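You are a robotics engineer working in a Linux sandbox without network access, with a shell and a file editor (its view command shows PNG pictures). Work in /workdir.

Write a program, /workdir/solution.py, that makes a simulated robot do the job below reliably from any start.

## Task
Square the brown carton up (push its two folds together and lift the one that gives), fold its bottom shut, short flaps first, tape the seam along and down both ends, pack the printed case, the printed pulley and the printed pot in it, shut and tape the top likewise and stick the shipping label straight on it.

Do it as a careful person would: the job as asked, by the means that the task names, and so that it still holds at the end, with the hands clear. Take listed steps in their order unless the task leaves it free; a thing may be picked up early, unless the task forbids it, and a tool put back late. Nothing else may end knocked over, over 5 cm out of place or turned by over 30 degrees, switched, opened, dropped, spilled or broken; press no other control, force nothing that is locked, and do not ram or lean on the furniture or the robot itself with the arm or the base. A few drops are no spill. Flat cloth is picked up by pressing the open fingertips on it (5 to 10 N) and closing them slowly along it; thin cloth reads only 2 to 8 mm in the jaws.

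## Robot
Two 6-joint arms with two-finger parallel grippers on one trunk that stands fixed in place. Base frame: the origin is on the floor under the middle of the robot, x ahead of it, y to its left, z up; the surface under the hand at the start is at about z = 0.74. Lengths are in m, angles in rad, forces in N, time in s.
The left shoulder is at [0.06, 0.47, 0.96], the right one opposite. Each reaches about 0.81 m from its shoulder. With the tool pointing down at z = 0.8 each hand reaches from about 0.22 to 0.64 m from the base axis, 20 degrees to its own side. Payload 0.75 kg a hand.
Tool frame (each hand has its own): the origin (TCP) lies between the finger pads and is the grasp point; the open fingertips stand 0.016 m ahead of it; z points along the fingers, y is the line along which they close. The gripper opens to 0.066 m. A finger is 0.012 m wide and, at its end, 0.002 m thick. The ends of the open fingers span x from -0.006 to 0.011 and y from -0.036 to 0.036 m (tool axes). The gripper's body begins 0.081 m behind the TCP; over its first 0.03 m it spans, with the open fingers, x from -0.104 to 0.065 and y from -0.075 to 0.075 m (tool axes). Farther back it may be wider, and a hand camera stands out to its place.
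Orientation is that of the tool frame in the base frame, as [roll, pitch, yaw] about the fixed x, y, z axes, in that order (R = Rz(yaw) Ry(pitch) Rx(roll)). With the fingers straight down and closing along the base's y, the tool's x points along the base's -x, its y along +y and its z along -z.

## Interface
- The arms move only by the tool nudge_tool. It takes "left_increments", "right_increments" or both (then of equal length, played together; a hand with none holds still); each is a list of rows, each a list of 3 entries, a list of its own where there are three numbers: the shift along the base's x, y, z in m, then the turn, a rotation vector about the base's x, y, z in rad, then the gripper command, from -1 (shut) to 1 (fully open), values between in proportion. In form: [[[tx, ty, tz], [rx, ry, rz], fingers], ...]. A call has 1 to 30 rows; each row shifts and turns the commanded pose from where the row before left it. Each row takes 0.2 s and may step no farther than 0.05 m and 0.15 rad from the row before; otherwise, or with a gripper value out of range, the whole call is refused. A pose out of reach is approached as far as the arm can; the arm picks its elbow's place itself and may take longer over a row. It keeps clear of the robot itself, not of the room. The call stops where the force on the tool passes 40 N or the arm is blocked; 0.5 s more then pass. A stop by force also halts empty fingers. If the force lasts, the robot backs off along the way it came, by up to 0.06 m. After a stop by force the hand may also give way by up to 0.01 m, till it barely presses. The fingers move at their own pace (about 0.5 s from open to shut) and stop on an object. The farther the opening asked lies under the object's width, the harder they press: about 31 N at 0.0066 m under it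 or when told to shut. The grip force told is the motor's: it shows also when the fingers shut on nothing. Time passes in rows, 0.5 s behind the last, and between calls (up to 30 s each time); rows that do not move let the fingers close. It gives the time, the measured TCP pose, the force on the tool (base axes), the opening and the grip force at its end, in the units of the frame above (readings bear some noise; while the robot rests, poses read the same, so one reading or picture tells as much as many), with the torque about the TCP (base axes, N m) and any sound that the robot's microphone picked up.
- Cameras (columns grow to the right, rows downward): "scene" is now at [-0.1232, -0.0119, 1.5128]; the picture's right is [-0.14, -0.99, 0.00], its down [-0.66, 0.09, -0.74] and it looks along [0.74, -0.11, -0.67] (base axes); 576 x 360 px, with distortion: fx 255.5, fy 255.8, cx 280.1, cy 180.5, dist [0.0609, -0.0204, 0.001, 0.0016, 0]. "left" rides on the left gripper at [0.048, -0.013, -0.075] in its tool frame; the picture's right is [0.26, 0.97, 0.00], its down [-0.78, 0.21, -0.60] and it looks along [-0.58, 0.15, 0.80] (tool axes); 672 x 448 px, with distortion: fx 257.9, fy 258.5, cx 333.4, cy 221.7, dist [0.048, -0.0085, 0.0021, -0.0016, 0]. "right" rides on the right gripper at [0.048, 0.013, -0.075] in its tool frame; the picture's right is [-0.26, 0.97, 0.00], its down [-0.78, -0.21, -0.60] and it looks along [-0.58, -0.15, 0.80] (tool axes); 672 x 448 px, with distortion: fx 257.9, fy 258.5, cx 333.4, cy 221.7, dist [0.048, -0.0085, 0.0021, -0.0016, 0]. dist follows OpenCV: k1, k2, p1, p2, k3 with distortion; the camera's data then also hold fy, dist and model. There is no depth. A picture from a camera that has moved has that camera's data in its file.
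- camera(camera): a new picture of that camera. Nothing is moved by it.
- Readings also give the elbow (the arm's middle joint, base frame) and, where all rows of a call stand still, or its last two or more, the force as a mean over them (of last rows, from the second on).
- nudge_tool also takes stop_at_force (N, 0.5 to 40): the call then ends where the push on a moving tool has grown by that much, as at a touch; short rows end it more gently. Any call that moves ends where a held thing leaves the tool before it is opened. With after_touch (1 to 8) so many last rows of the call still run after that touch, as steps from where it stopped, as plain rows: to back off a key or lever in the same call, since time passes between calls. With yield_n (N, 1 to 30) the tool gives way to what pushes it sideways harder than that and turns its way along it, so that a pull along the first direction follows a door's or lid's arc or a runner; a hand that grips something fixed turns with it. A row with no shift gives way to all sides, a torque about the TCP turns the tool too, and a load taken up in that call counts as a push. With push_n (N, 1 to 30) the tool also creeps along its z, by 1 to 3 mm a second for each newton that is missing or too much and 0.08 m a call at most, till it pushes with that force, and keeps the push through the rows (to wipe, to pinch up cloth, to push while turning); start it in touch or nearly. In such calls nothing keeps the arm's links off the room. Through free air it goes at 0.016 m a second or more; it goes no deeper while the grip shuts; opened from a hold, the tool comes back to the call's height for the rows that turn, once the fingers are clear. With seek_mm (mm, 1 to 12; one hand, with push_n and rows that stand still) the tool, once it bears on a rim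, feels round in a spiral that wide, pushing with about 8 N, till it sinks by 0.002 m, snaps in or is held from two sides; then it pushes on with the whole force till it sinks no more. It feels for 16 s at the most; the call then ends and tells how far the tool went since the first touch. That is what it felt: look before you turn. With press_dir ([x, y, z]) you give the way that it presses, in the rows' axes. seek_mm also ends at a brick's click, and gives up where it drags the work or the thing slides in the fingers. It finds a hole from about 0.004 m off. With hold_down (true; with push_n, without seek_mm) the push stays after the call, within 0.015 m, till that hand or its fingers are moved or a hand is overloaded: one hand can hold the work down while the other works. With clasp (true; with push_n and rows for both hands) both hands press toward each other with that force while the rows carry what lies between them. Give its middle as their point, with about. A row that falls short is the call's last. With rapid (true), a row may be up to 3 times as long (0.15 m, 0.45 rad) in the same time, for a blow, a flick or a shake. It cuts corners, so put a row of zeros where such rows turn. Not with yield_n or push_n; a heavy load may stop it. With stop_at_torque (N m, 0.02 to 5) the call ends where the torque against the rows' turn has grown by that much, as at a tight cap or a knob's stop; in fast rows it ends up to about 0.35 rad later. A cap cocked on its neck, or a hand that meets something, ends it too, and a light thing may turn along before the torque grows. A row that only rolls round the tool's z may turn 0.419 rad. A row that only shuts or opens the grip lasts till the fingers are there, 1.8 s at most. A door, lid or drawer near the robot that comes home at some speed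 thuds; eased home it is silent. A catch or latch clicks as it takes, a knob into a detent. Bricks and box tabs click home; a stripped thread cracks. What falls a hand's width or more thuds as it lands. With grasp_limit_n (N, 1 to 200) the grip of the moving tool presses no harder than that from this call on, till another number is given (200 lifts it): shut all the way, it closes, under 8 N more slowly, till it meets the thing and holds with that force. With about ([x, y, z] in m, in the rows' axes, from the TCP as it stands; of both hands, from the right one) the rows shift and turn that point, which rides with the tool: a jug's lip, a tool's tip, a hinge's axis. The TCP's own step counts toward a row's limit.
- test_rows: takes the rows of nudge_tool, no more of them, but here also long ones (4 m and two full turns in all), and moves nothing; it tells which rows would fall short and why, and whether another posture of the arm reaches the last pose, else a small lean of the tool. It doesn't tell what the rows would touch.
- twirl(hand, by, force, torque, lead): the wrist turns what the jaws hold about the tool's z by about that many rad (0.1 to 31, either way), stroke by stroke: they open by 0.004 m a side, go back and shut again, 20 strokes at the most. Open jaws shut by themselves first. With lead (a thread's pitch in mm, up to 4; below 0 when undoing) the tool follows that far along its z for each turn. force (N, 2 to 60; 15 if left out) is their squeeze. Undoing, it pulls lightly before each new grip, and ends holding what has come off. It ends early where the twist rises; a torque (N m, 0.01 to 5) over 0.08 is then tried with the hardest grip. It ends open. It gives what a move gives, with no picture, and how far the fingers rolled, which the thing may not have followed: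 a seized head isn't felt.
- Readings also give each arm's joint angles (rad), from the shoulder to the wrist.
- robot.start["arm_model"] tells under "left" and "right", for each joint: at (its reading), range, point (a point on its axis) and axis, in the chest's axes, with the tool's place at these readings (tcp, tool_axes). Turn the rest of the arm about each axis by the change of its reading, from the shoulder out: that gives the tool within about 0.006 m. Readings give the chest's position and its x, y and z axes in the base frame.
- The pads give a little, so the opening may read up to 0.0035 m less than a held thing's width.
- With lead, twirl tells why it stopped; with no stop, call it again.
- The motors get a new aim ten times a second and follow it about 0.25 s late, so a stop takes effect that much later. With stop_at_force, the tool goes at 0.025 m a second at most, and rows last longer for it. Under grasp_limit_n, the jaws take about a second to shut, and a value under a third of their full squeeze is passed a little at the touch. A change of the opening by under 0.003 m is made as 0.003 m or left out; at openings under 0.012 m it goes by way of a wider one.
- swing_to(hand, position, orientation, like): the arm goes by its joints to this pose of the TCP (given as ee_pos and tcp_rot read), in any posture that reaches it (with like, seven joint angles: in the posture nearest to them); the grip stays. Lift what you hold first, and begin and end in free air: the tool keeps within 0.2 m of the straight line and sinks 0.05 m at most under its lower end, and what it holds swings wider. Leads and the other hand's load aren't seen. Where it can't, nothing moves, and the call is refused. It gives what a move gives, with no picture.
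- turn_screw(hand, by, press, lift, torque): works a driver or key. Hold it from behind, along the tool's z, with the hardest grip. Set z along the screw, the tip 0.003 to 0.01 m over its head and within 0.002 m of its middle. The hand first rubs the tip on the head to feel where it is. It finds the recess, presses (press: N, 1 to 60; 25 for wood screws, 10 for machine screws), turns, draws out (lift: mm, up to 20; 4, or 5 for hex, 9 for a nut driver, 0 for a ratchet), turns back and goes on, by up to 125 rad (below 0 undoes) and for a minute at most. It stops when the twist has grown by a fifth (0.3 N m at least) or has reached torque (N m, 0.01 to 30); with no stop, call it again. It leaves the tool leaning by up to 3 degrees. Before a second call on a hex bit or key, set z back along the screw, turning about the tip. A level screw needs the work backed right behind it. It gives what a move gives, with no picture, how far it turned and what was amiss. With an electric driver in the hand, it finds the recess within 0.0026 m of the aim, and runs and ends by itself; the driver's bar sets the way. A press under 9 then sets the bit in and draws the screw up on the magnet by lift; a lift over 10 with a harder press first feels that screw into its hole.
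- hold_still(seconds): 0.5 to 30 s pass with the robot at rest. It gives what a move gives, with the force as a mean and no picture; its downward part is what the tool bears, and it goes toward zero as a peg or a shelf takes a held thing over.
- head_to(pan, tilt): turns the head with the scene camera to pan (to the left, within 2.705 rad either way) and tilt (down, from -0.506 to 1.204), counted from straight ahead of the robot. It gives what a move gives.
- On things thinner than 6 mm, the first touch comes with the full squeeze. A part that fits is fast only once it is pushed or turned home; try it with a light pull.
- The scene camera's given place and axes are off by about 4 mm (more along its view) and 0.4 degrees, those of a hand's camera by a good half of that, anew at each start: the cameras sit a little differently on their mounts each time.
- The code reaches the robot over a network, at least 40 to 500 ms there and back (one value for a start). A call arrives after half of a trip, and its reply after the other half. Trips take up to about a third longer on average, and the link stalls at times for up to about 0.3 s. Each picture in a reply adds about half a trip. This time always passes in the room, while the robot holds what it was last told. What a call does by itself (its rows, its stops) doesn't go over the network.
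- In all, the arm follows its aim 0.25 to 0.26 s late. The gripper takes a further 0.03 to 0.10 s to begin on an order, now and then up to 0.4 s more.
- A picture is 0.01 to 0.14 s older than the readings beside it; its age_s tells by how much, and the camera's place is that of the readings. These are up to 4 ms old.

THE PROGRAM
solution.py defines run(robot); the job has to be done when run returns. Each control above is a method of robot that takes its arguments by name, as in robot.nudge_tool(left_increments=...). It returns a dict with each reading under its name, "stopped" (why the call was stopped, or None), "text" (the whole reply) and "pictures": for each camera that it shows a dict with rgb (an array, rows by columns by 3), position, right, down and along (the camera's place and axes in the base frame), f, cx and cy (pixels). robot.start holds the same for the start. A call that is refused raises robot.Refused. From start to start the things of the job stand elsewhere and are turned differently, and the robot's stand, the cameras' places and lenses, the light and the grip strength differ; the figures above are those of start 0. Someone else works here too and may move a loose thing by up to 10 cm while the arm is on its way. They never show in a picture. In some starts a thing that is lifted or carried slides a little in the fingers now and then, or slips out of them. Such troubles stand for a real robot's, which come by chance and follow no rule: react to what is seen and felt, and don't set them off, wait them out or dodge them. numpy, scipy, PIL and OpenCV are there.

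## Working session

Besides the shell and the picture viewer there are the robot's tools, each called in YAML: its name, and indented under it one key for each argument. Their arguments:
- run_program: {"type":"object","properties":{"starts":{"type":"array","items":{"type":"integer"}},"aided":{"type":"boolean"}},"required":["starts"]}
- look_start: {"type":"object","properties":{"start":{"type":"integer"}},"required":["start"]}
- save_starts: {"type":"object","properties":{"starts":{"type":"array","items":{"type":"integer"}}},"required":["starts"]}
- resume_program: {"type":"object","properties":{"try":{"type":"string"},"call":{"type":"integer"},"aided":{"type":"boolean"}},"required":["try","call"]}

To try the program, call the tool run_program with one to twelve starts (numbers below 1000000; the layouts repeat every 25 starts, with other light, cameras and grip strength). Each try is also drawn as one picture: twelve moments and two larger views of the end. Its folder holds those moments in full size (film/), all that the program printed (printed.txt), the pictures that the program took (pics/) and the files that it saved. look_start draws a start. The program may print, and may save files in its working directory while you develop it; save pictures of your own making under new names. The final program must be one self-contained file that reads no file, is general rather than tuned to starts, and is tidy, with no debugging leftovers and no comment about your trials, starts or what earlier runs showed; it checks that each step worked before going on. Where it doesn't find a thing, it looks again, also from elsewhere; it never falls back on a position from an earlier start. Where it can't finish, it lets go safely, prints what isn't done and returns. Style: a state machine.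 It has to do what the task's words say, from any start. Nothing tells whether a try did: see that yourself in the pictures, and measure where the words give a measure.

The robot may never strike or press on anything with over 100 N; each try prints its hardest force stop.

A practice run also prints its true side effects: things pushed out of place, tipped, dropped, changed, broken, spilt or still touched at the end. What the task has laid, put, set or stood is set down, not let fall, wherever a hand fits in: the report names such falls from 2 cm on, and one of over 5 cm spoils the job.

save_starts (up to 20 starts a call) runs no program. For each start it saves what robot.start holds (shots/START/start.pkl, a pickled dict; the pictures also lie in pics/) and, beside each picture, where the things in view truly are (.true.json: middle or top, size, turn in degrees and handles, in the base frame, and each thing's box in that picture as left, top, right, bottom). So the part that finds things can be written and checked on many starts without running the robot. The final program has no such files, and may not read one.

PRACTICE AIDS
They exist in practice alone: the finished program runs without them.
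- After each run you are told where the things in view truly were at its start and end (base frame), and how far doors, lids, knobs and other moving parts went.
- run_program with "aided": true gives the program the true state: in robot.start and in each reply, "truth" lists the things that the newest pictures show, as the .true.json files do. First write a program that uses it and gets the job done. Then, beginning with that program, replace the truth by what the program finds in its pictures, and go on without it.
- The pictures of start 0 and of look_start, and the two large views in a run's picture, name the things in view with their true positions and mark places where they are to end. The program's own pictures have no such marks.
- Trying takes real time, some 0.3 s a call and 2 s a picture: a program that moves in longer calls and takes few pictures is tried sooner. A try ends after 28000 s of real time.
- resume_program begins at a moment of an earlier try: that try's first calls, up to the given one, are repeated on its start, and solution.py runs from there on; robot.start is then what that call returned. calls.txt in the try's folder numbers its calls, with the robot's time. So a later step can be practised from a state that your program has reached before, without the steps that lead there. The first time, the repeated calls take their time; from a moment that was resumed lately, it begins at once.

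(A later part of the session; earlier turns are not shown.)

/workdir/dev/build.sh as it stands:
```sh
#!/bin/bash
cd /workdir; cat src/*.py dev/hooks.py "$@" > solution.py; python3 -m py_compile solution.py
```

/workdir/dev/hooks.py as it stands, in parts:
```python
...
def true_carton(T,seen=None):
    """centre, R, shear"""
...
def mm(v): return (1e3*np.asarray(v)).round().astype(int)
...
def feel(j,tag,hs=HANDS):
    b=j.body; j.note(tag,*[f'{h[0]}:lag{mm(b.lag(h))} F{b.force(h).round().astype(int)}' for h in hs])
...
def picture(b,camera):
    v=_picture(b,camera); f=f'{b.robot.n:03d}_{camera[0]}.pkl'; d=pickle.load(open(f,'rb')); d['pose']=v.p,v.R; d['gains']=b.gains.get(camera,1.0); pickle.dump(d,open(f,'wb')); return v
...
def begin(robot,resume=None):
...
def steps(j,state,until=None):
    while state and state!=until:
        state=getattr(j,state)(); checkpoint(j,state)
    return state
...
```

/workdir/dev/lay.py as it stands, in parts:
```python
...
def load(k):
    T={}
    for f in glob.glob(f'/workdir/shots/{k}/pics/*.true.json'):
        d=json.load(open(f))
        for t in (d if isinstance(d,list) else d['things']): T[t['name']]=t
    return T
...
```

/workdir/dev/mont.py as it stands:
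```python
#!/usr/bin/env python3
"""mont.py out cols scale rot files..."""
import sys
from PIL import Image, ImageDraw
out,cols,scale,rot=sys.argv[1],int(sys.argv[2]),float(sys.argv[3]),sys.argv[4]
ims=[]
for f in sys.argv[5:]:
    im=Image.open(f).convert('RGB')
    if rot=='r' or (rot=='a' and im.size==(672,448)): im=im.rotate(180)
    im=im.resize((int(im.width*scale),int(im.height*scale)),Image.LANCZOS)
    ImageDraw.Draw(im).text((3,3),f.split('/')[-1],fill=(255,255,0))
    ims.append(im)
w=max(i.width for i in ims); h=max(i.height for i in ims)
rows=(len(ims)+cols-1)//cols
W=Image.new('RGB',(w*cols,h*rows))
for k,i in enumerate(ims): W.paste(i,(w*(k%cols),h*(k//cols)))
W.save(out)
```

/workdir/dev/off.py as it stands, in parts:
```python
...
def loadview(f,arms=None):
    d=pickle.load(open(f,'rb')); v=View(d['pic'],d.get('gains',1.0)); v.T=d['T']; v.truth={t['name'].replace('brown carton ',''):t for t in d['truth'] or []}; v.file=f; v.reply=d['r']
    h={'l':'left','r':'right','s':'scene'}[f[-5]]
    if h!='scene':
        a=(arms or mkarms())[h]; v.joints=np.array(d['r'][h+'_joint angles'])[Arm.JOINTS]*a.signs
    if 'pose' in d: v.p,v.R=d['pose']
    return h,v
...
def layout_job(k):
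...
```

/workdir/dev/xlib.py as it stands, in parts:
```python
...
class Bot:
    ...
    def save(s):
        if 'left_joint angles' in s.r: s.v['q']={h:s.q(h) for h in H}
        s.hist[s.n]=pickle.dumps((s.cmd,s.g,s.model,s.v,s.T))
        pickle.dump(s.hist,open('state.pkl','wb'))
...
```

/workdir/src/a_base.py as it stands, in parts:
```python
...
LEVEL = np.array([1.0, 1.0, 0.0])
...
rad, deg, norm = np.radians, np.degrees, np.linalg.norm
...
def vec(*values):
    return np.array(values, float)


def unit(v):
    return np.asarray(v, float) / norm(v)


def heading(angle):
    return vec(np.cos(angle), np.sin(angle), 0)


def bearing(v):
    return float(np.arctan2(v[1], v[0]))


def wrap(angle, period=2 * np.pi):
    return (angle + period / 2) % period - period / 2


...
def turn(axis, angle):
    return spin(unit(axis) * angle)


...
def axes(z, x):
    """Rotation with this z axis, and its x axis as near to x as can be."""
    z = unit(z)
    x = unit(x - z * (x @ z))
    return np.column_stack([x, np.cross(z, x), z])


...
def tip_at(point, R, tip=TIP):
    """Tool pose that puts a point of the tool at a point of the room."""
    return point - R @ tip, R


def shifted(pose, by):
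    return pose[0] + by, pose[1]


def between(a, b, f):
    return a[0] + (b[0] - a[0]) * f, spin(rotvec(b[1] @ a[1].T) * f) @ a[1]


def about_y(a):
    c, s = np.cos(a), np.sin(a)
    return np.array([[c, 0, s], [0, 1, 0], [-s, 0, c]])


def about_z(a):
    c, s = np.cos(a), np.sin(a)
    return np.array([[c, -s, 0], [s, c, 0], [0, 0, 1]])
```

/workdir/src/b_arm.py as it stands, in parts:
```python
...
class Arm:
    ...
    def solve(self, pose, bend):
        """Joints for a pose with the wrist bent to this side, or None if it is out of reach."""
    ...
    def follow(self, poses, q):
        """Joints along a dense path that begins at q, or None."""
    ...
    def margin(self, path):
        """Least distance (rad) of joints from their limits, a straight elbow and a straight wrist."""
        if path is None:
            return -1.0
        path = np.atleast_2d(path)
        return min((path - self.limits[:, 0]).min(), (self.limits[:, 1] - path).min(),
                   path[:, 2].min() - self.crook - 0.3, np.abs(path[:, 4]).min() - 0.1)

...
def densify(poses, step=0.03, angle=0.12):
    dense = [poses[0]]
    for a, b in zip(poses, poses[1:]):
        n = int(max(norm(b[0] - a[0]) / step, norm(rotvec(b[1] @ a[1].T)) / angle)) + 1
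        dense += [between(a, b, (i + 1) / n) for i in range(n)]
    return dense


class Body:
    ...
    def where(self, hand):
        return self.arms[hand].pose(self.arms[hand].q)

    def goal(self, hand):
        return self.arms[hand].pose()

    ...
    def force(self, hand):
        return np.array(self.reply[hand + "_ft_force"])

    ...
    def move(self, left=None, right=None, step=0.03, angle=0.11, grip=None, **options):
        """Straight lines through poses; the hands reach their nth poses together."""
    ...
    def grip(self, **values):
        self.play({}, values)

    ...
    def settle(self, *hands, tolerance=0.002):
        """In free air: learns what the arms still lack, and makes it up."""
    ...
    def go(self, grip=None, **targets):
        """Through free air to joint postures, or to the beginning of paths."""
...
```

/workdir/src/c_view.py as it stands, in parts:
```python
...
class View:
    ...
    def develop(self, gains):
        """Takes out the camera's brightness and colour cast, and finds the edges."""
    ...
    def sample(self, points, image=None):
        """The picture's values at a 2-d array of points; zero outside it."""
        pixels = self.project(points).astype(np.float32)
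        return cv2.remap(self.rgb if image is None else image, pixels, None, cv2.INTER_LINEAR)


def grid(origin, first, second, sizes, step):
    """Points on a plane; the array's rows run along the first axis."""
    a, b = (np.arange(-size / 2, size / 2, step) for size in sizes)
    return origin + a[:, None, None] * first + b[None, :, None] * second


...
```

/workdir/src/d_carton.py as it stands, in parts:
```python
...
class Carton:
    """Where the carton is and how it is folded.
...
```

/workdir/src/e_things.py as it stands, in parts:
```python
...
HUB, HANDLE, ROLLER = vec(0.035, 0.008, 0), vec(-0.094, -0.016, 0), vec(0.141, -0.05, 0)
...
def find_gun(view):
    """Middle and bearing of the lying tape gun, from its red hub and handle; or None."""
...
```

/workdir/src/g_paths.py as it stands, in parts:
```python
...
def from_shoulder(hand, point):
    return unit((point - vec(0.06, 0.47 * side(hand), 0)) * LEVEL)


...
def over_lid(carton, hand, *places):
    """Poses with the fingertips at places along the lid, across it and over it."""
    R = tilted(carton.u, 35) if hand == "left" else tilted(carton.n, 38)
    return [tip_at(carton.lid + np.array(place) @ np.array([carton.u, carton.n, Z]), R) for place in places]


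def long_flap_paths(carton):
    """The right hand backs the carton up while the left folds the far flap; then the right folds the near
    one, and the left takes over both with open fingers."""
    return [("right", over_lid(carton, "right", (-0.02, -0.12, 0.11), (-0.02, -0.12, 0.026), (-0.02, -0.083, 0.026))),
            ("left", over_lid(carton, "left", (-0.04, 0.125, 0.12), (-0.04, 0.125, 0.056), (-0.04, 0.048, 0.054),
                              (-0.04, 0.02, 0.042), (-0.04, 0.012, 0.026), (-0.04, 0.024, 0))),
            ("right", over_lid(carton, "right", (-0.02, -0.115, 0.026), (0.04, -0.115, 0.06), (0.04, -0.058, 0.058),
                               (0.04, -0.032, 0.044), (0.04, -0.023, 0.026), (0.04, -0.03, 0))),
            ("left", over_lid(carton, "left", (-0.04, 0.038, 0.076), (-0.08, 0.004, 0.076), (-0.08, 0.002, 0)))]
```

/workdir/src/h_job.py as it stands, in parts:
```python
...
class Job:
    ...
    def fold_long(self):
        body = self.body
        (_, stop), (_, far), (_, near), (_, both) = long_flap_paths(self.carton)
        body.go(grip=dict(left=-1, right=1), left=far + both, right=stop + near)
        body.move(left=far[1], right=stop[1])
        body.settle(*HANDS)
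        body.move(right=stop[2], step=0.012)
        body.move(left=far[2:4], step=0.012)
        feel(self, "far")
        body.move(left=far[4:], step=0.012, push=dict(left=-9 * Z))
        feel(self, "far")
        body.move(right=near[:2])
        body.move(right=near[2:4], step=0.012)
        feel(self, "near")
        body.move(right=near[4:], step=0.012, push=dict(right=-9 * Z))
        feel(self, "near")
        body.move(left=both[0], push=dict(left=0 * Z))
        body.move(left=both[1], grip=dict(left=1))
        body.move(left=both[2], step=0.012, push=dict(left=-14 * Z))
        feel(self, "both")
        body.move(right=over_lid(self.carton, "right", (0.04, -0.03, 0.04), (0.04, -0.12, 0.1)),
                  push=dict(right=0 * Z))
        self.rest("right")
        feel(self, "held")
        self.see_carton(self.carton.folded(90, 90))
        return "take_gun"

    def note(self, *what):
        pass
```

```bash
cd /workdir; for r in 051 052 053 054 055; do d=$(ls -d runs/${r}_* | head -1); echo "=== $d"; sed -n '/^def run/,$p' $d/solution.py | cut -c1-240; cut -c1-190 $d/printed.txt | head -30; ls $d/*.png | tr '\n' ' '; done
```

```text
=== runs/051_start26
def run(robot):
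    b=Bot(robot,('045_start26',94))
    c,R,th=b.v['cf']; R=flat(R); u=R[:,0]; t=-u; n=np.cross(Z,t); top=c*A(1,1,0)+0.92*Z
    gunpick(b); b.snap('scene','right'); gshow(b); print(wr(b,'right'))
    c,R,th=cframe(b); R=flat(R); u=R[:,0]; t=-u; n=np.cross(Z,t); top=c*A(1,1,0)+0.92*Z; expect(b,c,R,(90,90,90,90))
    D=0*Z; GP=lambda x,z,l,s=0: gunpose(top+x*t+z*Z+D,t,rad(l),rad(40),0,-0.061,True)
    b.move(right=turn_to(b,'right',GP(-0.17,0.03,3),rad(-125))); print(wr(b,'right')); b.snap('scene','left','right'); gshow(b)
#98 r [ 0.428 -0.492  0.767] e[ 6.  1. 17.] a[1. 1. 1.] F[1. 1. 4.] w0.0661 0.0
#99 r [ 0.428 -0.492  0.766] e[ 6.  0. 16.] a[1. 1. 1.] F[ 2. -1.  9.] w0.0238 31.8
 #103  roller t,n,z=[-364.  296.  -45.] lean=26 side=27 yaw=-49 tilt=29 grip=[-62. -15.  -6.] c=[ 0.402 -0.09   0.867] y=-40 92/93/88/90 [-4  1 18] [  0   0 -10] 
rq[-0.1  0.3  1.3  0.1  2.1 -3. ]
#104 r [ 0.557 -0.217  1.154] e[ 6. -3.  1.] a[-1.  1. -0.] F[-12.  -5.  -9.] w0.0216 32.4
rq[ 0.3  0.2  1.2  0.4  1.  -0.6]
 #107  roller t,n,z=[-177.   49.   30.] lean=4 side=14 yaw=2 tilt=27 grip=[-67. -13.  -2.] c=[ 0.402 -0.09   0.866] y=-40 92/93/88/90 [-4  2 17] [-12  -5  -9] 
runs/051_start26/102_s.png runs/051_start26/103_r.png runs/051_start26/105_s.png runs/051_start26/106_l.png runs/051_start26/107_r.png runs/051_start26/film.png === runs/052_start26
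def run(robot):
    b=Bot(robot,('051_start26',107))
    gcal(b)
    b.move(right=[GP(b,-0.16,0.03,0),GP(b,-0.155,-0.05,0)],v=0.02); print(wr(b,'right')); gcal(b)
    b.move(right=GP(b,-0.14,-0.05,0),v=0.02); gcal(b)
    for x in (-0.125,-0.115,-0.105):
        b.move(right=GP(b,x,-0.05,0),v=0.005); b.snap('scene'); gshow(b)
    for z in (-0.03,-0.012):
        b.move(right=GP(b,-0.105,z,0),v=0.005); b.snap('scene'); gshow(b)
    b.snap('left')
 #108  roller t,n,z=[-175.   42.   26.] lean=3 side=11 yaw=-1 tilt=30 grip=[-70. -13.  -3.] c=[ 0.402 -0.09   0.866] y=-40 92/93/88/90 [-5  2 17] [-12  -4 -10] 
#109 r [ 0.554 -0.209  1.069] e[  9.  -1. -11.] a[-2.  2. -1.] F[11.  2. -3.] w0.0216 32.2
rq[ 0.3  0.2  1.6  0.9  0.6 -1.1]
 #110  roller t,n,z=[-149.   -8.  -62.] lean=-0 side=0 yaw=5 tilt=32 grip=[-70.  -7.  -1.] c=[ 0.403 -0.09   0.866] y=-40 92/93/88/90 [-4  1 17] [11  2 -3] 
#111 r [ 0.543 -0.206  1.071] e[  8.   0. -21.] a[-2.  3. -1.] F[  2.   1. -11.] w0.0216 32.5
 #112  roller t,n,z=[-138.    7.  -60.] lean=-1 side=1 yaw=-4 tilt=31 grip=[-70.  -8.  -1.] c=[ 0.403 -0.09   0.866] y=-40 92/93/88/90 [-5  1 17] [  2   1 -11] 
#113 r [ 0.535 -0.196  1.087] e[ 11.   0. -15.] a[-2.  2. -1.] F[13.  3. -3.] w0.0216 32.1
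 #114  roller t,n,z=[-129.   -5.  -44.] lean=1 side=-1 yaw=1 tilt=32 grip=[-69.  -7.  -2.] c=[ 0.403 -0.09   0.866] y=-40 92/93/88/90 [-4  2 17] [13  3 -3] 
#115 r [ 0.53  -0.192  1.088] e[ 14.  -2. -14.] a[-3.  1. -0.] F[13.  3. -3.] w0.0216 32.0
 #116  roller t,n,z=[-128.   -5.  -44.] lean=2 side=-1 yaw=-0 tilt=32 grip=[-69.  -8.  -2.] c=[ 0.403 -0.09   0.866] y=-40 92/93/88/90 [-5  3 18] [13  3 -3] 
#117 r [ 0.524 -0.188  1.088] e[ 16.  -5. -14.] a[-3.  0. -0.] F[14. -0. -4.] w0.0216 32.0
 #118  roller t,n,z=[-129.   -6.  -45.] lean=4 side=-1 yaw=2 tilt=32 grip=[-69.  -7.  -2.] c=[ 0.403 -0.09   0.866] y=-40 92/93/88/90 [-5  3 18] [14  0 -4] 
#119 r [ 0.523 -0.189  1.1  ] e[ 15.  -5. -22.] a[-4.  1. -1.] F[  4.  -1. -10.] w0.0216 32.0
 #120  roller t,n,z=[-130.   -0.  -33.] lean=4 side=0 yaw=1 tilt=31 grip=[-69.  -8.  -2.] c=[ 0.403 -0.09   0.866] y=-40 92/93/88/90 [-5  2 18] [  4  -1 -10] 
#121 r [ 0.524 -0.187  1.118] e[ 16.  -4. -22.] a[-4.  1. -1.] F[  3.  -1. -10.] w0.0216 31.5
 #122  roller t,n,z=[-129.   -0.  -14.] lean=4 side=0 yaw=-1 tilt=32 grip=[-69.  -9.  -3.] c=[ 0.403 -0.09   0.866] y=-40 92/93/88/90 [-5  2 18] [  3  -1 -10] 
runs/052_start26/108_s.png runs/052_start26/110_s.png runs/052_start26/112_s.png runs/052_start26/114_s.png runs/052_start26/116_s.png runs/052_start26/118_s.png runs/052_start26/120_s.png runs/052_start26/122_s.png runs/052_start26/123_l.png runs/052_start26/film.png === runs/053_start26
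def run(robot):
    b=Bot(robot,('052_start26',123))
    for x,z in ((-0.105,-0.05),(-0.09,-0.05),(-0.09,-0.035),(-0.075,-0.035),(-0.075,-0.02),(-0.08,-0.008),(-0.085,0.0),(-0.08,0.004),(-0.065,0.0),(-0.05,-0.004)):
        b.move(right=GP(b,x,z,-2),v=0.005,quiet=True); b.snap('scene'); gshow(b,f'{x} {z}')
    b.snap('left')
 #125 -0.105 -0.05 roller t,n,z=[-130.   -4.  -32.] lean=3 side=-2 yaw=-1 tilt=32 grip=[-70.  -7.  -2.] c=[ 0.403 -0.09   0.866] y=-40 92/93/88/90 [-5  2 17] [6 0 0] 
  >> heard: rip
 #127 -0.09 -0.05 roller t,n,z=[-129.   -2.  -43.] lean=5 side=-1 yaw=-1 tilt=32 grip=[-70.  -7.  -2.] c=[ 0.403 -0.09   0.866] y=-40 92/93/88/90 [-4  3 18] [14  0 -2] 
  >> heard: rip
 #129 -0.09 -0.035 roller t,n,z=[-127.   -2.  -38.] lean=5 side=-1 yaw=0 tilt=32 grip=[-70.  -8.  -2.] c=[ 0.403 -0.09   0.866] y=-40 92/93/88/90 [-5  3 19] [  4  -4 -11] 
 #131 -0.075 -0.035 roller t,n,z=[-129.   -4.  -34.] lean=9 side=-1 yaw=-0 tilt=32 grip=[-69.  -7.  -2.] c=[ 0.403 -0.09   0.866] y=-40 92/93/88/90 [-6  4 18] [16  2 -3] 
 #133 -0.075 -0.02 roller t,n,z=[-130.   -0.  -25.] lean=9 side=-0 yaw=1 tilt=31 grip=[-69.  -8.  -2.] c=[ 0.403 -0.09   0.866] y=-40 92/93/88/90 [-5  3 18] [  6  -3 -11] 
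  >> heard: rip
 #135 -0.08 -0.008 roller t,n,z=[-129.   -1.  -10.] lean=9 side=-0 yaw=-0 tilt=31 grip=[-69.  -8.  -2.] c=[ 0.403 -0.09   0.866] y=-40 92/93/88/90 [-5  2 18] [  2  -2 -11] 
 #137 -0.085 0.0 roller t,n,z=[-124.   -1.    3.] lean=7 side=0 yaw=-1 tilt=31 grip=[-70.  -9.  -3.] c=[ 0.403 -0.09   0.866] y=-40 92/93/88/90 [-4  0 17] [ 0 -1 -8] 
 #139 -0.08 0.004 roller t,n,z=[-124.   -2.    3.] lean=7 side=0 yaw=1 tilt=31 grip=[-70.  -8.  -3.] c=[ 0.403 -0.09   0.866] y=-40 92/93/88/90 [-5  1 16] [ 3 -1 -9] 
  >> heard: rip
 #141 -0.065 0.0 roller t,n,z=[-114.   -6.   11.] lean=8 side=-1 yaw=1 tilt=31 grip=[-69.  -9.  -2.] c=[ 0.403 -0.09   0.866] y=-40 92/93/88/90 [-4  2 17] [14  1  3] 
  >> heard: rip
 #143 -0.05 -0.004 roller t,n,z=[-65.  -7.  12.] lean=0 side=-1 yaw=3 tilt=30 grip=[-71. -10.  -3.] c=[ 0.403 -0.09   0.866] y=-40 92/93/88/90 [-3  1 17] [11  3  5] 
runs/053_start26/125_s.png runs/053_start26/127_s.png runs/053_start26/129_s.png runs/053_start26/131_s.png runs/053_start26/133_s.png runs/053_start26/135_s.png runs/053_start26/137_s.png runs/053_start26/139_s.png runs/053_start26/141_s.png runs/053_start26/143_s.png runs/053_start26/144_l.png runs/053_start26/film.png === runs/054_start26
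def run(robot):
    b=Bot(robot,('053_start26',144)); top,t,n=seam(b); c,R,th=b.v['cf']; expect(b,c,flat(R),(90,90,90,90),(0,0,0,0))
    b.move(right=GP(b,-0.005,-0.004,0,0.004),v=0.01,quiet=True); b.snap('scene'); gshow(b)
    p,Rl=b.cmd['left']; b.move(left=(p+0.07*Z+0.03*t,None),quiet=True); b.snap('scene'); gshow(b,'left off')
    Rh=T(-Y,rad(50)); P=lambda z,nn=-0.055: hand(top+0.01*t+nn*n+z*Z,Rh)
    b.move(left=[(p+0.07*Z+0.03*t-0.1*n,None),P(0.04,-0.08),P(0.03)],g={'left':-1}); b.move(left=P(-0.02),v=0.01); b.snap('scene','left'); gshow(b,'left side')
    for x,z,l in ((0.04,-0.004,15),(0.08,-0.004,30),(0.11,-0.004,45)):
        b.move(right=GP(b,x,z,l,0.004),v=0.01,w=0.05,quiet=True); b.snap('scene'); gshow(b,f'{x} {z}'); print(wr(b,'right'))
    b.snap('left')
  >> heard: rip
 #146  roller t,n,z=[-19.  -3.  13.] lean=2 side=-1 yaw=1 tilt=31 grip=[-69. -11.  -3.] c=[ 0.403 -0.09   0.866] y=-40 92/93/88/90 [-5  2 17] [9 6 3] 
 #148 left off roller t,n,z=[-27.  -5.  12.] lean=2 side=-1 yaw=-0 tilt=31 grip=[-70. -11.  -3.] c=[ 0.395 -0.084  0.866] y=-43 92/93/88/90 [  4 -11  -1] [7 5 1] 
#149 l [ 0.43  -0.028  0.952] e[ -1.   4. -11.] a[ 1.  1. -0.] F[-9.  8.  0.] w0.0 24.9
#150 l [ 0.434 -0.035  0.933] e[ 3. -3. 19.] a[-2. -1.  0.] F[ 4. -4. 16.] w0.0 25.0
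 #152 left side roller t,n,z=[-28.  -4.  12.] lean=2 side=-1 yaw=-2 tilt=31 grip=[-70. -11.  -3.] c=[ 0.395 -0.084  0.867] y=-43 92/?/88/90 [ 4 -4 16] [5 3 0] 
  >> heard: rip
 #154 0.04 -0.004 roller t,n,z=[31. -6. 26.] lean=18 side=-4 yaw=1 tilt=33 grip=[-61. -16.  -2.] c=[ 0.395 -0.084  0.867] y=-43 92/?/88/90 [ 2 -2 16] [ -2 -10  -9] 
rq[ 1.1 -0.   1.7 -0.8  0.6  0.6]
  >> heard: snap
 #156 0.08 -0.004 roller t,n,z=[84. -7. 30.] lean=31 side=-5 yaw=1 tilt=33 grip=[-57. -19.  -2.] c=[ 0.395 -0.084  0.867] y=-43 92/?/88/90 [ 1 -1 17] [  0 -11  -8] 
rq[ 1.4  0.2  1.5 -1.1  0.9  0.8]
 #158 0.11 -0.004 roller t,n,z=[123.  -7.  27.] lean=46 side=-5 yaw=-1 tilt=34 grip=[-55. -22.  -4.] c=[ 0.395 -0.084  0.867] y=-43 92/?/88/90 [ 2 -2 17] [  1 -13  -7] 
rq[ 1.6  0.4  1.3 -1.3  1.2  0.7]
runs/054_start26/146_s.png runs/054_start26/148_s.png runs/054_start26/151_s.png runs/054_start26/152_l.png runs/054_start26/154_s.png runs/054_start26/156_s.png runs/054_start26/158_s.png runs/054_start26/159_l.png runs/054_start26/film.png === runs/055_start26
def run(robot):
    b=Bot(robot,('054_start26',152)); top,t,n=seam(b); c,R,th=b.v['cf']
    for x,l in ((0.04,8),(0.08,10),(0.115,10)):
        b.move(right=GP(b,x,-0.004,l,0.0),v=0.008,w=0.05,push_n=4,press_dir=[0,0,-1]); b.snap('scene'); gshow(b,f'{x}')
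    b.cmd['right']=b.pose('right'); gcal(b)
    for x,z,l in ((0.14,0.012,20),(0.145,0.0,35),(0.145,-0.015,48)):
        b.move(right=GP(b,x,z,l),v=0.01,w=0.08); gcal(b,tag=f'{x} {z}')
    for x,z,l in ((0.10,-0.015,50),(0.09,-0.015,52),(0.09,-0.04,52),(0.09,-0.065,52)):
        b.move(right=GP(b,x,z,l),v=0.005,w=0.05); b.snap('scene'); gshow(b,f'{x} {z}'); print(wr(b,'right'))
#153 r [ 0.373 -0.064  1.141] e[ 8. -3. -9.] a[-0. -2. -1.] F[-1. -2.  4.] w0.0216 31.6
  >> heard: rip, rip
 #154 0.04 roller t,n,z=[ 24. -15.  14.] lean=12 side=-5 yaw=0 tilt=32 grip=[-63. -14.  -2.] c=[ 0.394 -0.084  0.867] y=-43 92/?/88/90 [ 3 -2 17] [-1 -2  4] 
#155 r [ 0.339 -0.033  1.135] e[  9.  -5. -15.] a[-1. -3.  0.] F[-0. -7.  6.] w0.0216 32.0
 #156 0.08 roller t,n,z=[ 57. -23.  12.] lean=15 side=-7 yaw=-0 tilt=33 grip=[-61. -15.  -2.] c=[ 0.393 -0.084  0.867] y=-43 92/?/88/90 [ 2 -2 16] [ 0 -7  6] 
#157 r [ 0.313 -0.011  1.134] e[ 10.  -6. -17.] a[-1. -4. -0.] F[-0. -8.  8.] w0.0216 32.0
 #158 0.115 roller t,n,z=[ 92. -25.  12.] lean=15 side=-8 yaw=2 tilt=34 grip=[-60. -15.  -1.] c=[ 0.393 -0.084  0.867] y=-43 92/?/88/90 [ 2 -2 16] [ 0 -8  8] 
 #159  roller t,n,z=[ 92. -25.  12.] lean=15 side=-8 yaw=2 tilt=34 grip=[-60. -15.  -1.] c=[ 0.393 -0.084  0.867] y=-43 92/?/88/90 [ 2 -2 16] [ 0 -8  8] 
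#160 r [0.261 0.041 1.108] e[ -4.   4. -25.] a[-1.  3. -1.] F[ -1. -12.  -8.] w0.0216 32.2
  >> heard: snap
 #161 0.14 0.012 roller t,n,z=[150.   1. -13.] lean=18 side=0 yaw=-1 tilt=37 grip=[-60. -17.  -3.] c=[ 0.393 -0.086  0.867] y=-43 92/?/88/90 [ 1  0 16] [ -1 -12  -8] 
#162 r [0.219 0.083 1.101] e[ -6.   5. -28.] a[ 0.  4. -2.] F[  0. -14.  -9.] w0.0216 32.6
 #163 0.145 0.0 roller t,n,z=[160.   1.  -2.] lean=33 side=-1 yaw=2 tilt=37 grip=[-57. -20.  -4.] c=[ 0.393 -0.086  0.866] y=-43 ?/?/88/90 [ 1 -1 16] [  0 -14  -9] 
#164 r [0.194 0.11  1.061] e[ -5.   4. -27.] a[ 1.  3. -2.] F[  3. -16.  -8.] w0.0216 32.4
 #165 0.145 -0.015 roller t,n,z=[148.  -0. -11.] lean=49 side=-0 yaw=-0 tilt=37 grip=[-57. -23.  -6.] c=[ 0.393 -0.086  0.867] y=-43 92/?/88/90 [ 2 -1 16] [  3 -16  -8] 
#166 r [0.216 0.088 1.034] e[-15.  13. -47.] a[-0.  4. -2.] F[-5. 20. -4.] w0.0221 31.6
 #167 0.1 -0.015 roller t,n,z=[123.   2. -41.] lean=47 side=1 yaw=-0 tilt=37 grip=[-56. -22.  -4.] c=[ 0.393 -0.086  0.867] y=-43 92/?/88/90 [ 1  0 15] [-5 20 -4] 
rq[ 1.6  0.5  1.2 -1.2  1.2  0.6]
#168 r [0.218 0.086 1.032] e[-16.  13. -44.] a[ 1.  4. -2.] F[-4. 18. -4.] w0.0227 32.1
  >> heard: rip
 #169 0.09 -0.015 roller t,n,z=[124.   4. -46.] lean=46 side=1 yaw=0 tilt=36 grip=[-55. -21.  -4.] c=[ 0.393 -0.086  0.867] y=-43 92/?/88/90 [ 1  0 15] [-4 18 -4] 
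rq[ 1.6  0.5  1.3 -1.2  1.2  0.6]
#170 r [0.22  0.081 1.019] e[-15.   8. -33.] a[ 1.  4. -2.] F[-5. 10. -2.] w0.023 31.6
 #171 0.09 -0.04 roller t,n,z=[123.   5. -60.] lean=45 side=-0 yaw=2 tilt=36 grip=[-54. -21.  -4.] c=[ 0.393 -0.086  0.867] y=-43 92/?/88/90 [ 1  0 16] [-5 10 -2] 
rq[ 1.6  0.5  1.3 -1.2  1.2  0.7]
#172 r [0.222 0.08  1.006] e[-13.   7. -20.] a[ 2.  4. -2.] F[-4.  3.  0.] w0.023 32.1
 #173 0.09 -0.065 roller t,n,z=[123.   1. -74.] lean=45 side=-1 yaw=1 tilt=36 grip=[-54. -20.  -4.] c=[ 0.393 -0.086  0.867] y=-43 92/?/88/90 [ 0  0 15] [-4  3  0] 
rq[ 1.6  0.5  1.3 -1.2  1.2  0.8]
runs/055_start26/154_s.png runs/055_start26/156_s.png runs/055_start26/158_s.png runs/055_start26/159_s.png runs/055_start26/161_s.png runs/055_start26/163_s.png runs/055_start26/165_s.png runs/055_start26/167_s.png runs/055_start26/169_s.png runs/055_start26/171_s.png runs/055_start26/173_s.png runs/055_start26/film.png 
```

```bash
cd /workdir; python3 dev/mont.py /tmp/m.png 2 1 4 runs/051_start26/103_r.png runs/051_start26/107_r.png runs/051_start26/106_l.png runs/054_start26/159_l.png
```

```text
(no output)
```

View /tmp/m.png

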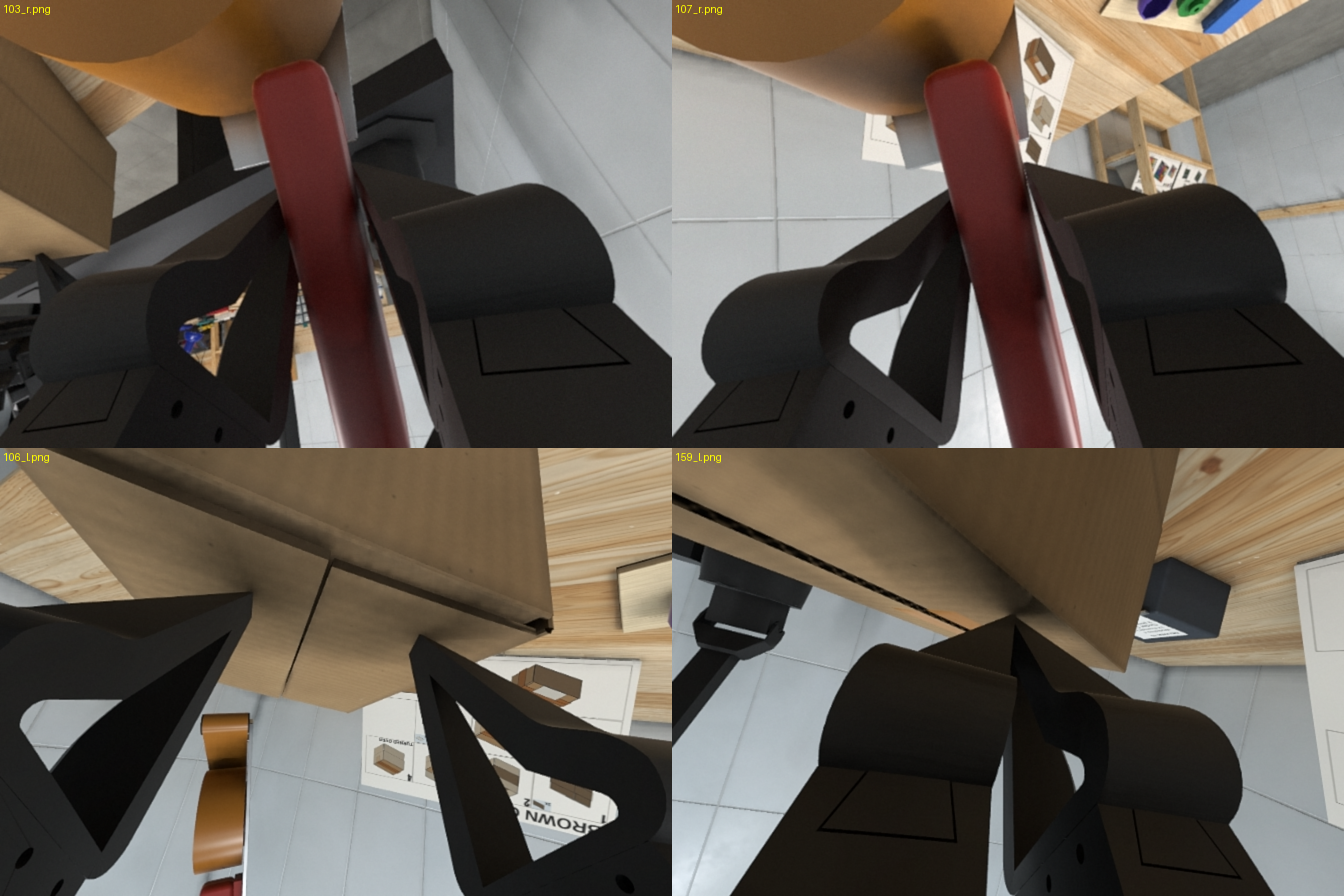

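```bash
cd /workdir; python3 - <<'E'
p='src/g_paths.py'; s=open(p).read()
s=s.replace('''("right", over_lid(carton, "right", (-0.02, -0.115, 0.026), (0.04, -0.115, 0.06), (0.04, -0.058, 0.058),
                               (0.04, -0.032, 0.044), (0.04, -0.023, 0.026), (0.04, -0.03, 0))),''','''("right", over_lid(carton, "right", (-0.02, -0.115, 0.026), (0, -0.115, 0.06), (0, -0.058, 0.058),
                               (0, -0.032, 0.044), (0, -0.023, 0.026), (0, -0.03, 0))),''')
s+='''

class Hold:
    """How the tape gun sits in the right hand: its nose sinks as it is lifted, and it may slide."""
    GRASP = vec(-0.061, -0.016, -0.003)

    def __init__(self, pivot=35, slide=0.0):
        self.pivot, self.slide = pivot, slide
        self.R = about_y(-rad(pivot)) * (1, -1, -1)
        self.roller = self.point(ROLLER)

    def point(self, of_gun):
        return self.R @ (of_gun - self.GRASP + self.slide * X)

    def pose(self, carton, along, height, lean):
        """The roller at a place on its way from the right end to the left, the handle leaning ahead."""
        G = axes(-carton.n, -Z * np.cos(rad(lean)) + carton.u * np.sin(rad(lean)))
        return tip_at(carton.lid - along * carton.u + height * Z, G @ self.R.T, self.roller)


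def gun_path(gun, pivot=35):
    """From over the lying gun down to its handle, and up again while its nose stays on the table."""
    middle, yaw = gun
    grasp = middle + about_z(yaw) @ Hold.GRASP
    # the wrist cannot roll right round
    askew = wrap(yaw - bearing(from_shoulder("right", grasp)))
    way = heading(yaw - askew + np.copysign(max(abs(askew), rad(9)), askew))
    R = axes(-Z, way)
    path = [(grasp + height * Z, R) for height in (0.13, 0.045, 0)]
    for angle in (12, 25, pivot, pivot + 10, pivot + 20):
        a = rad(angle)
        path.append((grasp + (0.214 * np.sin(a) + 0.026 * (np.cos(a) - 1)) * Z,
                     turn(np.cross(Z, way), rad(max(0, angle - pivot))) @ R))
    return path + [shifted(path[-1], 0.13 * Z)]


def swung(first, last, way):
    """From one pose to another by a turn round the vertical, to the left (1) or to the right (-1)."""
    angle = way * (way * (bearing(last[1][:, 1]) - bearing(first[1][:, 1])) % (2 * np.pi))
    poses = [between(first, (last[0], about_z(-angle) @ last[1]), f) for f in np.linspace(0, 1, 16)]
    return [(first[0] + (p - first[0]) * f, about_z(angle * f) @ R) for f, (p, R) in zip(np.linspace(0, 1, 16), poses)]


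END = Carton.LENGTH / 2 + Carton.BOARD
# The roller's way: along the seam, height over the lid, lean of the gun, and the way it presses (0 ahead, 90 down).
TAPE_WAY = ((-END - 0.012, -0.05, -2, 0), (-END - 0.012, -0.004, -2, 0), (-END - 0.008, 0.007, -2, 45),
            (-END + 0.004, 0.012, 0, 90), (-0.015, 0.012, 5, 90), (END - 0.02, 0.012, 48, 90),
            (END - 0.002, 0.012, 50, 90), (END + 0.008, 0.007, 50, 135), (END + 0.012, -0.004, 50, 180),
            (END + 0.012, -0.05, 50, 180))
'''
open(p,'w').write(s)
p='src/h_job.py'; s=open(p).read()
s=s.replace('''        body.move(right=near[:2])
        body.move(right=near[2:4], step=0.012)
        feel(self, "near")
        body.move(right=near[4:], step=0.012, push=dict(right=-9 * Z))''','''        body.move(right=near[:2])
        body.move(right=near[2], step=0.012, push=dict(left=-12 * Z - 4 * self.carton.n))
        body.move(right=near[3], step=0.012)
        feel(self, "near")
        body.move(right=near[4:], step=0.012, push=dict(left=-9 * Z, right=-11 * Z))''')
s=s.replace('(0.04, -0.03, 0.04), (0.04, -0.12, 0.1)','(0, -0.03, 0.04), (0, -0.12, 0.1)')
s=s.replace('''    def note(self, *what):''','''    def take_gun(self):
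        body, arm = self.body, self.body.arms["right"]
        self.gun = find_gun(body.picture("scene"))
        path = gun_path(self.gun)
        body.go(grip=dict(right=1), right=path)
        view = body.picture("right")
        self.note("gun", self.gun[0], deg(self.gun[1]), find_gun(view), arm.q)
        body.move(right=path[1])
        body.settle("right")
        body.move(right=path[2], step=0.012)
        body.grip(right=-1)
        self.hold = Hold()
        for pose in path[3:]:
            arm.load = min(4.5, arm.load[0] + 1.5), self.hold.point(vec(0.025, 0, 0))
            body.move(right=pose, step=0.012)
        gshow(self, "up")
        body.move(right=swung(path[-1], self.hold.pose(self.carton, -0.165, 0.05, 0), np.sign(arm.goal[5])))
        gshow(self, "swung")
        body.settle("right")
        gshow(self, "settled")
        body.picture("left")
        return "tape"

    def note(self, *what):''')
open(p,'w').write(s)
p='dev/hooks.py'; s=open(p).read()
s+='''
def true_gun(j):
    G=j.body.robot.T['red tape gun']; c=vec(*G['centre']); d=vec(*G['handles'][0])-c
    gy=-j.body.where('right')[1][:,1]
    R1=Rotation.align_vectors([unit(d),0.01*gy],[unit([-0.094,-0.016,0]),0.01*Y])[0].as_matrix()
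    C=[turn(d,a)@R1 for a in rad(np.arange(-20,20,0.5))]
    k=np.argmin([abs(deg(np.arccos(R[2,2]))-G['tilt'])+0.03*abs(i*0.5-20) for i,R in enumerate(C)])
    return c,C[k]
def gshow(j,tag,snap=True):
    b=j.body; r=b.robot
    if snap: b.picture('scene')
    o=f'#{r.n} {tag}'; tc=true_carton(r.T,r.seen); p,R=b.where('right'); K=j.carton
    m=p+R@j.hold.roller-K.lid; g0=b.goal('right'); g=g0[0]+g0[1]@j.hold.roller-K.lid; B=np.array([-K.u,K.n,Z])
    o+=f' goal{mm(B@g)} read{mm(B@m)}'
    if tc and 'red tape gun' in r.seen:
        c,Rc,th=tc; u=unit(Rc[:,0]*LEVEL); u=u*np.sign(u@K.u); n=np.cross(Z,u); g,G=true_gun(j); x=g+G@ROLLER-c-0.054*Z; gi=G.T@R[:,2]
        o+=f" true{mm([-x@u,x@n,x[2]])} lean{deg(np.arctan2(G[:,0]@u,-G[2,0])):.0f} side{deg(np.arcsin(G[2,2])):.0f} yaw{deg(np.arcsin(G[:,2]@u)):.0f} piv{deg(np.arctan2(gi[0],-gi[2])):.0f} grip{mm(G.T@(p-g))} C{mm(B@(c-K.centre))[:2]}y{deg(wrap(bearing(u)-K.yaw)):.0f}"
    print(o,f"F{b.force('right').round().astype(int)}",*b.heard); b.heard=[]
'''
open(p,'w').write(s)
E
cat > /tmp/t2.py <<'E'
exec(open('/workdir/dev/off.py').read())
j=layout_job(20); arm=j.body.arms['right']
for up,fl in ((-1,((90,90),(0,0))),(1,((90,90),(90,90)))):
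  for piv in (25,35,45):
    H=Hold(piv); print('up',up,'piv',piv)
    for yaw in (-25,-40,-55):
      row=[]
      for x in (0.33,0.39,0.45):
        for y in (-0.14,-0.07,0.0,0.07):
            c=Carton((x,y),rad(yaw),up,90,fl); P=[H.pose(c,-0.165,0.05,0),H.pose(c,-0.15,-0.05,0)]+[H.pose(c,*w[:3]) for w in TAPE_WAY]+[H.pose(c,0.15,0.08,40)]
            D=densify(P,0.03,0.12); q=arm.solve(D[0],1); m=arm.margin(None if q is None else arm.follow(D,q)); row.append('%5.2f'%m)
        row.append('|')
      print('  ',yaw,*row)
E
OMP_NUM_THREADS=1 python3 /tmp/t2.py
```

```text
up -1 piv 25
   -25  0.12  0.13  0.18  0.19 |  0.06  0.10  0.16 -0.12 |  0.01  0.03 -1.00 -1.00 |
   -40  0.20  0.18 -1.00 -1.00 |  0.16  0.19 -0.07 -1.00 |  0.13  0.19 -0.10 -1.00 |
   -55  0.13 -1.00 -1.00 -1.00 |  0.18 -1.00 -1.00 -1.00 |  0.19 -1.00 -1.00 -1.00 |
up -1 piv 35
   -25  0.39  0.40  0.46 -1.00 |  0.33  0.33 -0.03 -1.00 | -1.00 -1.00 -1.00 -1.00 |
   -40  0.46  0.28 -1.00 -1.00 |  0.43  0.34 -1.00 -1.00 |  0.41  0.33 -1.00 -1.00 |
   -55  0.12 -1.00 -1.00 -1.00 |  0.15 -1.00 -1.00 -1.00 |  0.08 -1.00 -1.00 -1.00 |
up -1 piv 45
   -25  0.63  0.47  0.05 -1.00 |  0.21 -0.16 -1.00 -1.00 | -1.00 -1.00 -1.00 -1.00 |
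   -40  0.50 -1.00 -1.00 -1.00 |  0.55 -1.00 -1.00 -1.00 |  0.25 -1.00 -1.00 -1.00 |
   -55 -1.00 -1.00 -1.00 -1.00 | -1.00 -1.00 -1.00 -1.00 | -1.00 -1.00 -1.00 -1.00 |
up 1 piv 25
   -25 -2.24 -2.30 -0.05  0.04 | -2.27 -2.33 -0.04  0.05 | -2.31 -2.37 -0.04 -1.00 |
   -40 -0.05 -0.06 -0.03 -1.00 | -0.08 -0.04  0.01 -1.00 | -2.34 -0.03  0.06 -1.00 |
   -55 -0.06 -2.61 -1.00 -1.00 | -0.07 -0.06 -1.00 -1.00 | -0.05 -0.02 -1.00 -1.00 |
up 1 piv 35
   -25  0.15  0.17  0.23  0.17 |  0.10  0.15  0.23  0.03 |  0.06  0.13 -1.00 -1.00 |
   -40  0.21  0.22 -1.00 -1.00 |  0.19  0.24 -0.16 -1.00 |  0.18  0.25 -0.19 -1.00 |
   -55  0.12 -1.00 -1.00 -1.00 |  0.18 -1.00 -1.00 -1.00 |  0.23 -1.00 -1.00 -1.00 |
up 1 piv 45
   -25  0.41  0.44  0.48 -1.00 |  0.36  0.42  0.12 -1.00 |  0.05 -1.00 -1.00 -1.00 |
   -40  0.48  0.28 -1.00 -1.00 |  0.46  0.34 -1.00 -1.00 |  0.45  0.34 -1.00 -1.00 |
   -55  0.14 -1.00 -1.00 -1.00 |  0.16 -1.00 -1.00 -1.00 |  0.08 -1.00 -1.00 -1.00 |
```

```bash
cd /workdir; cat > /tmp/t3.py <<'E'
exec(open('/workdir/dev/off.py').read())
from PIL import Image
ims=[]
for f in sorted(glob.glob('/workdir/runs/060_start1/0[0-2]*_r.pkl'))[:4]:
    h,v=loadview(f); g=v.T['red tape gun']; c=vec(*g['centre']); d=heading(rad(g['yaw']))
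    v.develop(1.3)
    if len(ims)<2:
      for z in (0.742,):
        P=grid(vec(c[0],c[1],z)+0.06*d,-np.cross(Z,d),d,(0.2,0.26),0.0004); im=v.sample(P).copy()
        for x in np.arange(-0.06,0.19,0.02): 
            k=int((x-0.06+0.13)/0.0004); im[::4,k]=255
        for y in np.arange(-0.08,0.09,0.02): 
            k=int((0.1-y)/0.0004); im[k,::4]=255
        ims.append(im); print(f,v.p-c)
Image.fromarray(np.hstack(ims)).save('/tmp/m.png')
E
OMP_NUM_THREADS=1 python3 /tmp/t3.py
```

```text
/workdir/runs/060_start1/006_r.pkl [-0.02  0.32  0.29]
/workdir/runs/060_start1/009_r.pkl [-0.09  0.36  0.29]
```

View /tmp/m.png

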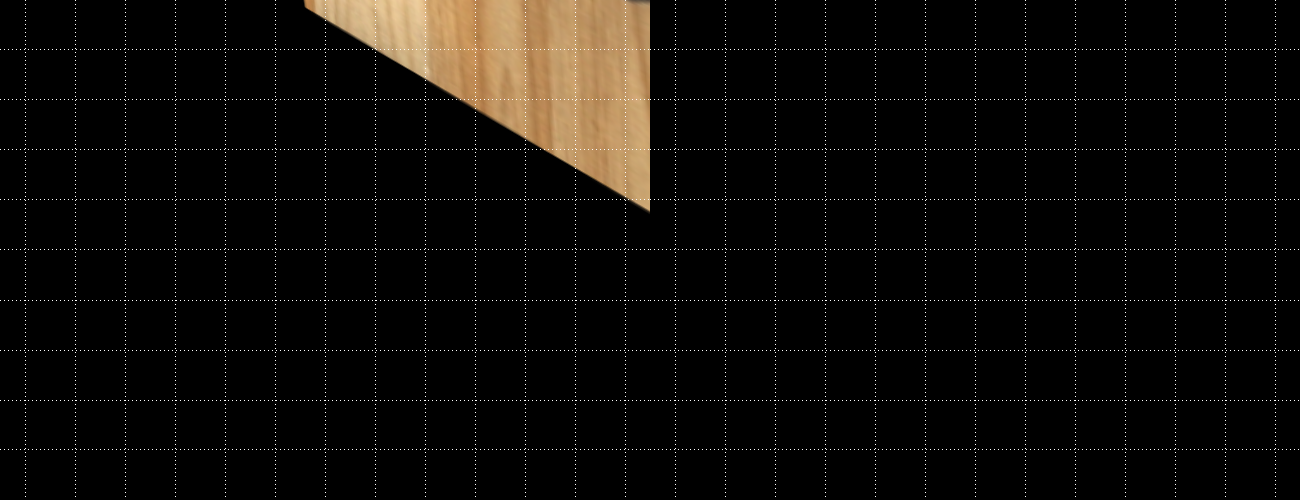

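```bash
cd /workdir; cat > /tmp/x.py <<'E'
def run(robot):
    j,st=begin(robot,('070_start20',89)); steps(j,st,'tape')
E
dev/build.sh /tmp/x.py; sed -n '88,90p' runs/070_start20/calls.txt
```

```text
88 153.9 s nudge_tool
89 154.1 s camera
90 157.9 s nudge_tool
```

resume_program:
  try: "runs/070_start20"
  call: 89
  aided: true

```text
start 20: the program crashed; ended at 221 s after 40 calls; force stops 0; side effects: carton is still touched; carton left bottom is still touched; carton front bottom is still touched; pc gun is still touched; carton back bottom is still touched; picture: runs/071_start20/film.png
truly, at the start (base frame, m): brown carton middle [0.434, -0.011, 0.742], turned -108.0 degrees; printed case middle [0.376, 0.247, 0.763], turned -36.0 degrees; brown carton inside top [0.392, 0.003, 0.818], turned -108.0 degrees; printed pulley middle [0.439, 0.317, 0.764], turned -42.0 degrees; printed pot middle [0.502, 0.388, 0.769], turned -42.0 degrees; shipping label middle [0.613, -0.273, 0.815], turned -68.0 degrees; red tape gun middle [0.444, -0.451, 0.769], turned 0.0 degrees; parts board middle [0.439, 0.317, 0.744], turned -42.0 degrees; brown carton left bottom flap middle [0.364, 0.049, 0.748], turned to 0.0 degrees (shut 90.0, open 0.0); brown carton front bottom flap middle [0.35, 0.016, 0.742], turned to 0.0 degrees (shut 90.0, open 0.0); brown carton left wall middle [0.445, 0.022, 0.748], turned to 2.0 degrees (shut 90.0, open 0.0); brown carton left top flap middle [0.526, -0.004, 0.748], turned to 0.0 degrees (shut 90.0, open 0.0); brown carton front top flap middle [0.519, -0.038, 0.742], turned to 0.0 degrees (shut 90.0, open 0.0); brown carton back bottom flap middle [0.304, -0.126, 0.751], turned to 0.0 degrees (shut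 90.0, open 0.0)
truly, at the end (base frame, m): brown carton middle [0.39, -0.08, 0.866], turned -26.0 degrees; printed case middle [0.376, 0.247, 0.763], turned -36.0 degrees; brown carton inside top [0.424, -0.012, 0.911], turned -26.0 degrees; printed pulley middle [0.439, 0.317, 0.764], turned -42.0 degrees; shipping label middle [0.613, -0.273, 0.815], turned -68.0 degrees; brown carton left bottom flap middle [0.36, 0.018, 0.909], turned to 96.4 degrees (shut 90.0, open 0.0); brown carton left wall middle [0.327, 0.037, 0.866], turned to 87.4 degrees (shut 90.0, open 0.0); red tape gun middle [0.532, -0.212, 1.106], turned 51.0 degrees; brown carton front bottom flap middle [0.385, -0.091, 0.953], turned to -17.7 degrees (shut 90.0, open 0.0); brown carton back bottom flap middle [0.447, 0.02, 0.92], turned to 85.2 degrees (shut 90.0, open 0.0); brown carton left top flap middle [0.327, 0.037, 0.781], turned to -0.0 degrees (shut 90.0, open 0.0); brown carton right bottom flap middle [0.494, -0.044, 0.911], turned to 92.9 degrees (shut 90.0, open 0.0); brown carton front top flap middle [0.39, -0.081, 0.778], turned to -1.5 degrees (shut 90.0, open 0.0); brown carton right wall middle [0.527, -0.062, 0.866], turned to 87.4 degrees (shut 90.0, open 0.0); brown carton right top flap middle [0.527, -0.063, 0.781], turned to -0.0 degrees (shut 90.0, open 0.0); parts board middle [0.439, 0.317, 0.744], turned -42.0 degrees
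truly, parts that move: brown carton left bottom flap turns from 90 (shut) to 0 (open) degrees: 0 at the start, 0 to 172 on the way, 96.4 at the end; brown carton front bottom flap turns from 90 (shut) to 0 (open) degrees: 0 at the start, -17.7 to 17.8 on the way, -17.7 at the end; brown carton left wall turns from 90 (shut) to 0 (open) degrees: 2 at the start, 2 to 88.4 on the way, 87.4 at the end; brown carton left top flap turns from 90 (shut) to 0 (open) degrees: 0 at the start, 0 to 0 on the way, -0 at the end; brown carton front top flap turns from 90 (shut) to 0 (open) degrees: 0 at the start, -5.6 to 1.3 on the way, -1.5 at the end; brown carton back bottom flap turns from 90 (shut) to 0 (open) degrees: 0 at the start, -8.5 to 90.4 on the way, 85.2 at the end; brown carton right top flap turns from 90 (shut) to 0 (open) degrees: -0 at the start, -0 to -0 on the way, -0 at the end; brown carton back wall turns from 90 (shut) to 0 (open) degrees: 99 at the start, 90.6 to 100.8 on the way, 92.6 at the end
#95 far l:lag[16 10  6] F[-1 15  1] r:lag[-1 -1 -3] F[-6 -7  1]  T:[393 -75 867] y-41 s87 u_z0.00 v_z-1.00 B95/93/7/38
#96 far l:lag[-2  0  0] F[ 0 -6 18] r:lag[-1 -1 -3] F[-5 -5  1]  T:[394 -68 867] y-41 s88 u_z-0.00 v_z-1.00 B94/93/1/90
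#99 near l:lag[18 14 -1] F[12 10 16] r:lag[-5 -6 -1] F[-18 -23   6]  T:[416 -50 865] y-36 s87 u_z0.00 v_z-1.00 B94/93/18/90 T-0/-0/-5/16
#100 near l:lag[  5   7 -11] F[ 2 -1  8] r:lag[-3 -7 -8] F[ 2  0 16]  T:[427 -24 866] y-28 s88 u_z0.00 v_z-1.00 B97/93/1/84 T-0/-0/-6/8
#103 both l:lag[-2  1 -3] F[ 2 -5 17] r:lag[ -6 -11 -21] F[ 0 -1  3]  T:[426 -14 867] y-27 s87 u_z-0.00 v_z-1.00 B94/93/-18/83 T-0/-0/-1/6
#105 held l:lag[-2  1 -4] F[ 2 -5 17] r:lag[-1 -1 -3] F[-5  0 -7]  T:[427 -14 867] y-26 s87 u_z-0.00 v_z-1.00 B95/93/-18/84 T-0/-0/-1/6
#106 see C[381 -67]y-44s88 0.247  T:[427 -14 867] y-26 s87 u_z-0.00 v_z-1.00 B95/93/-18/84 T-0/-0/-1/6
== #106 t=182 take_gun
#109 gun [ 448 -455  769] 1.75 None [  -4   53 2100   -2  998 2995]  T:[427 -14 866] y-26 s87 u_z0.00 v_z-1.00 B96/93/-18/85
#121 up goal[-385 -215  -24] read[-384 -214  -25] true[-277 -383  -33] lean26 side31 yaw41 piv39 grip[-65 -19  -7] C[ 4 70]y18 F[  2   1 -10]
#124 swung goal[-165    0   50] read[-169    2   58] true[-143 -107   53] lean3 side-5 yaw-16 piv39 grip[-65 -10  -7] C[ 4 70]y18 F[-11  -2 -11]
#128 settled goal[-165    0   50] read[-165   -2   49] true[-138 -111   43] lean2 side-3 yaw-16 piv38 grip[-66 -10  -6] C[ 4 70]y18 F[-10  -5 -10]
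Traceback (most recent call last):
  File "solution.py", line 1428, in run
    j,st=begin(robot,('070_start20',89)); steps(j,st,'tape')
                                          ~~~~~^^^^^^^^^^^^^
  File "solution.py", line 1400, in steps
    state=getattr(j,state)(); checkpoint(j,state)
                              ~~~~~~~~~~^^^^^^^^^
  File "solution.py", line 1376, in checkpoint
    r=j.body.robot; j.body.robot=None; pickle.dump((state,r.n,r.T,dump(j)),open(f'ck_{r.n}.pkl','wb')); j.body.robot=r; print(f'== #{r.n} t={r.last["time_s"]:.0f} {state}')
                                       ~~~~~~~~~~~^^^^^^^^^^^^^^^^^^^^^^^^^^^^^^^^^^^^^^^^^^^^^^^^^^^^
_pickle.PicklingError: Can't pickle <class '<run_path>.Hold'>: import of module '<run_path>' failed
```

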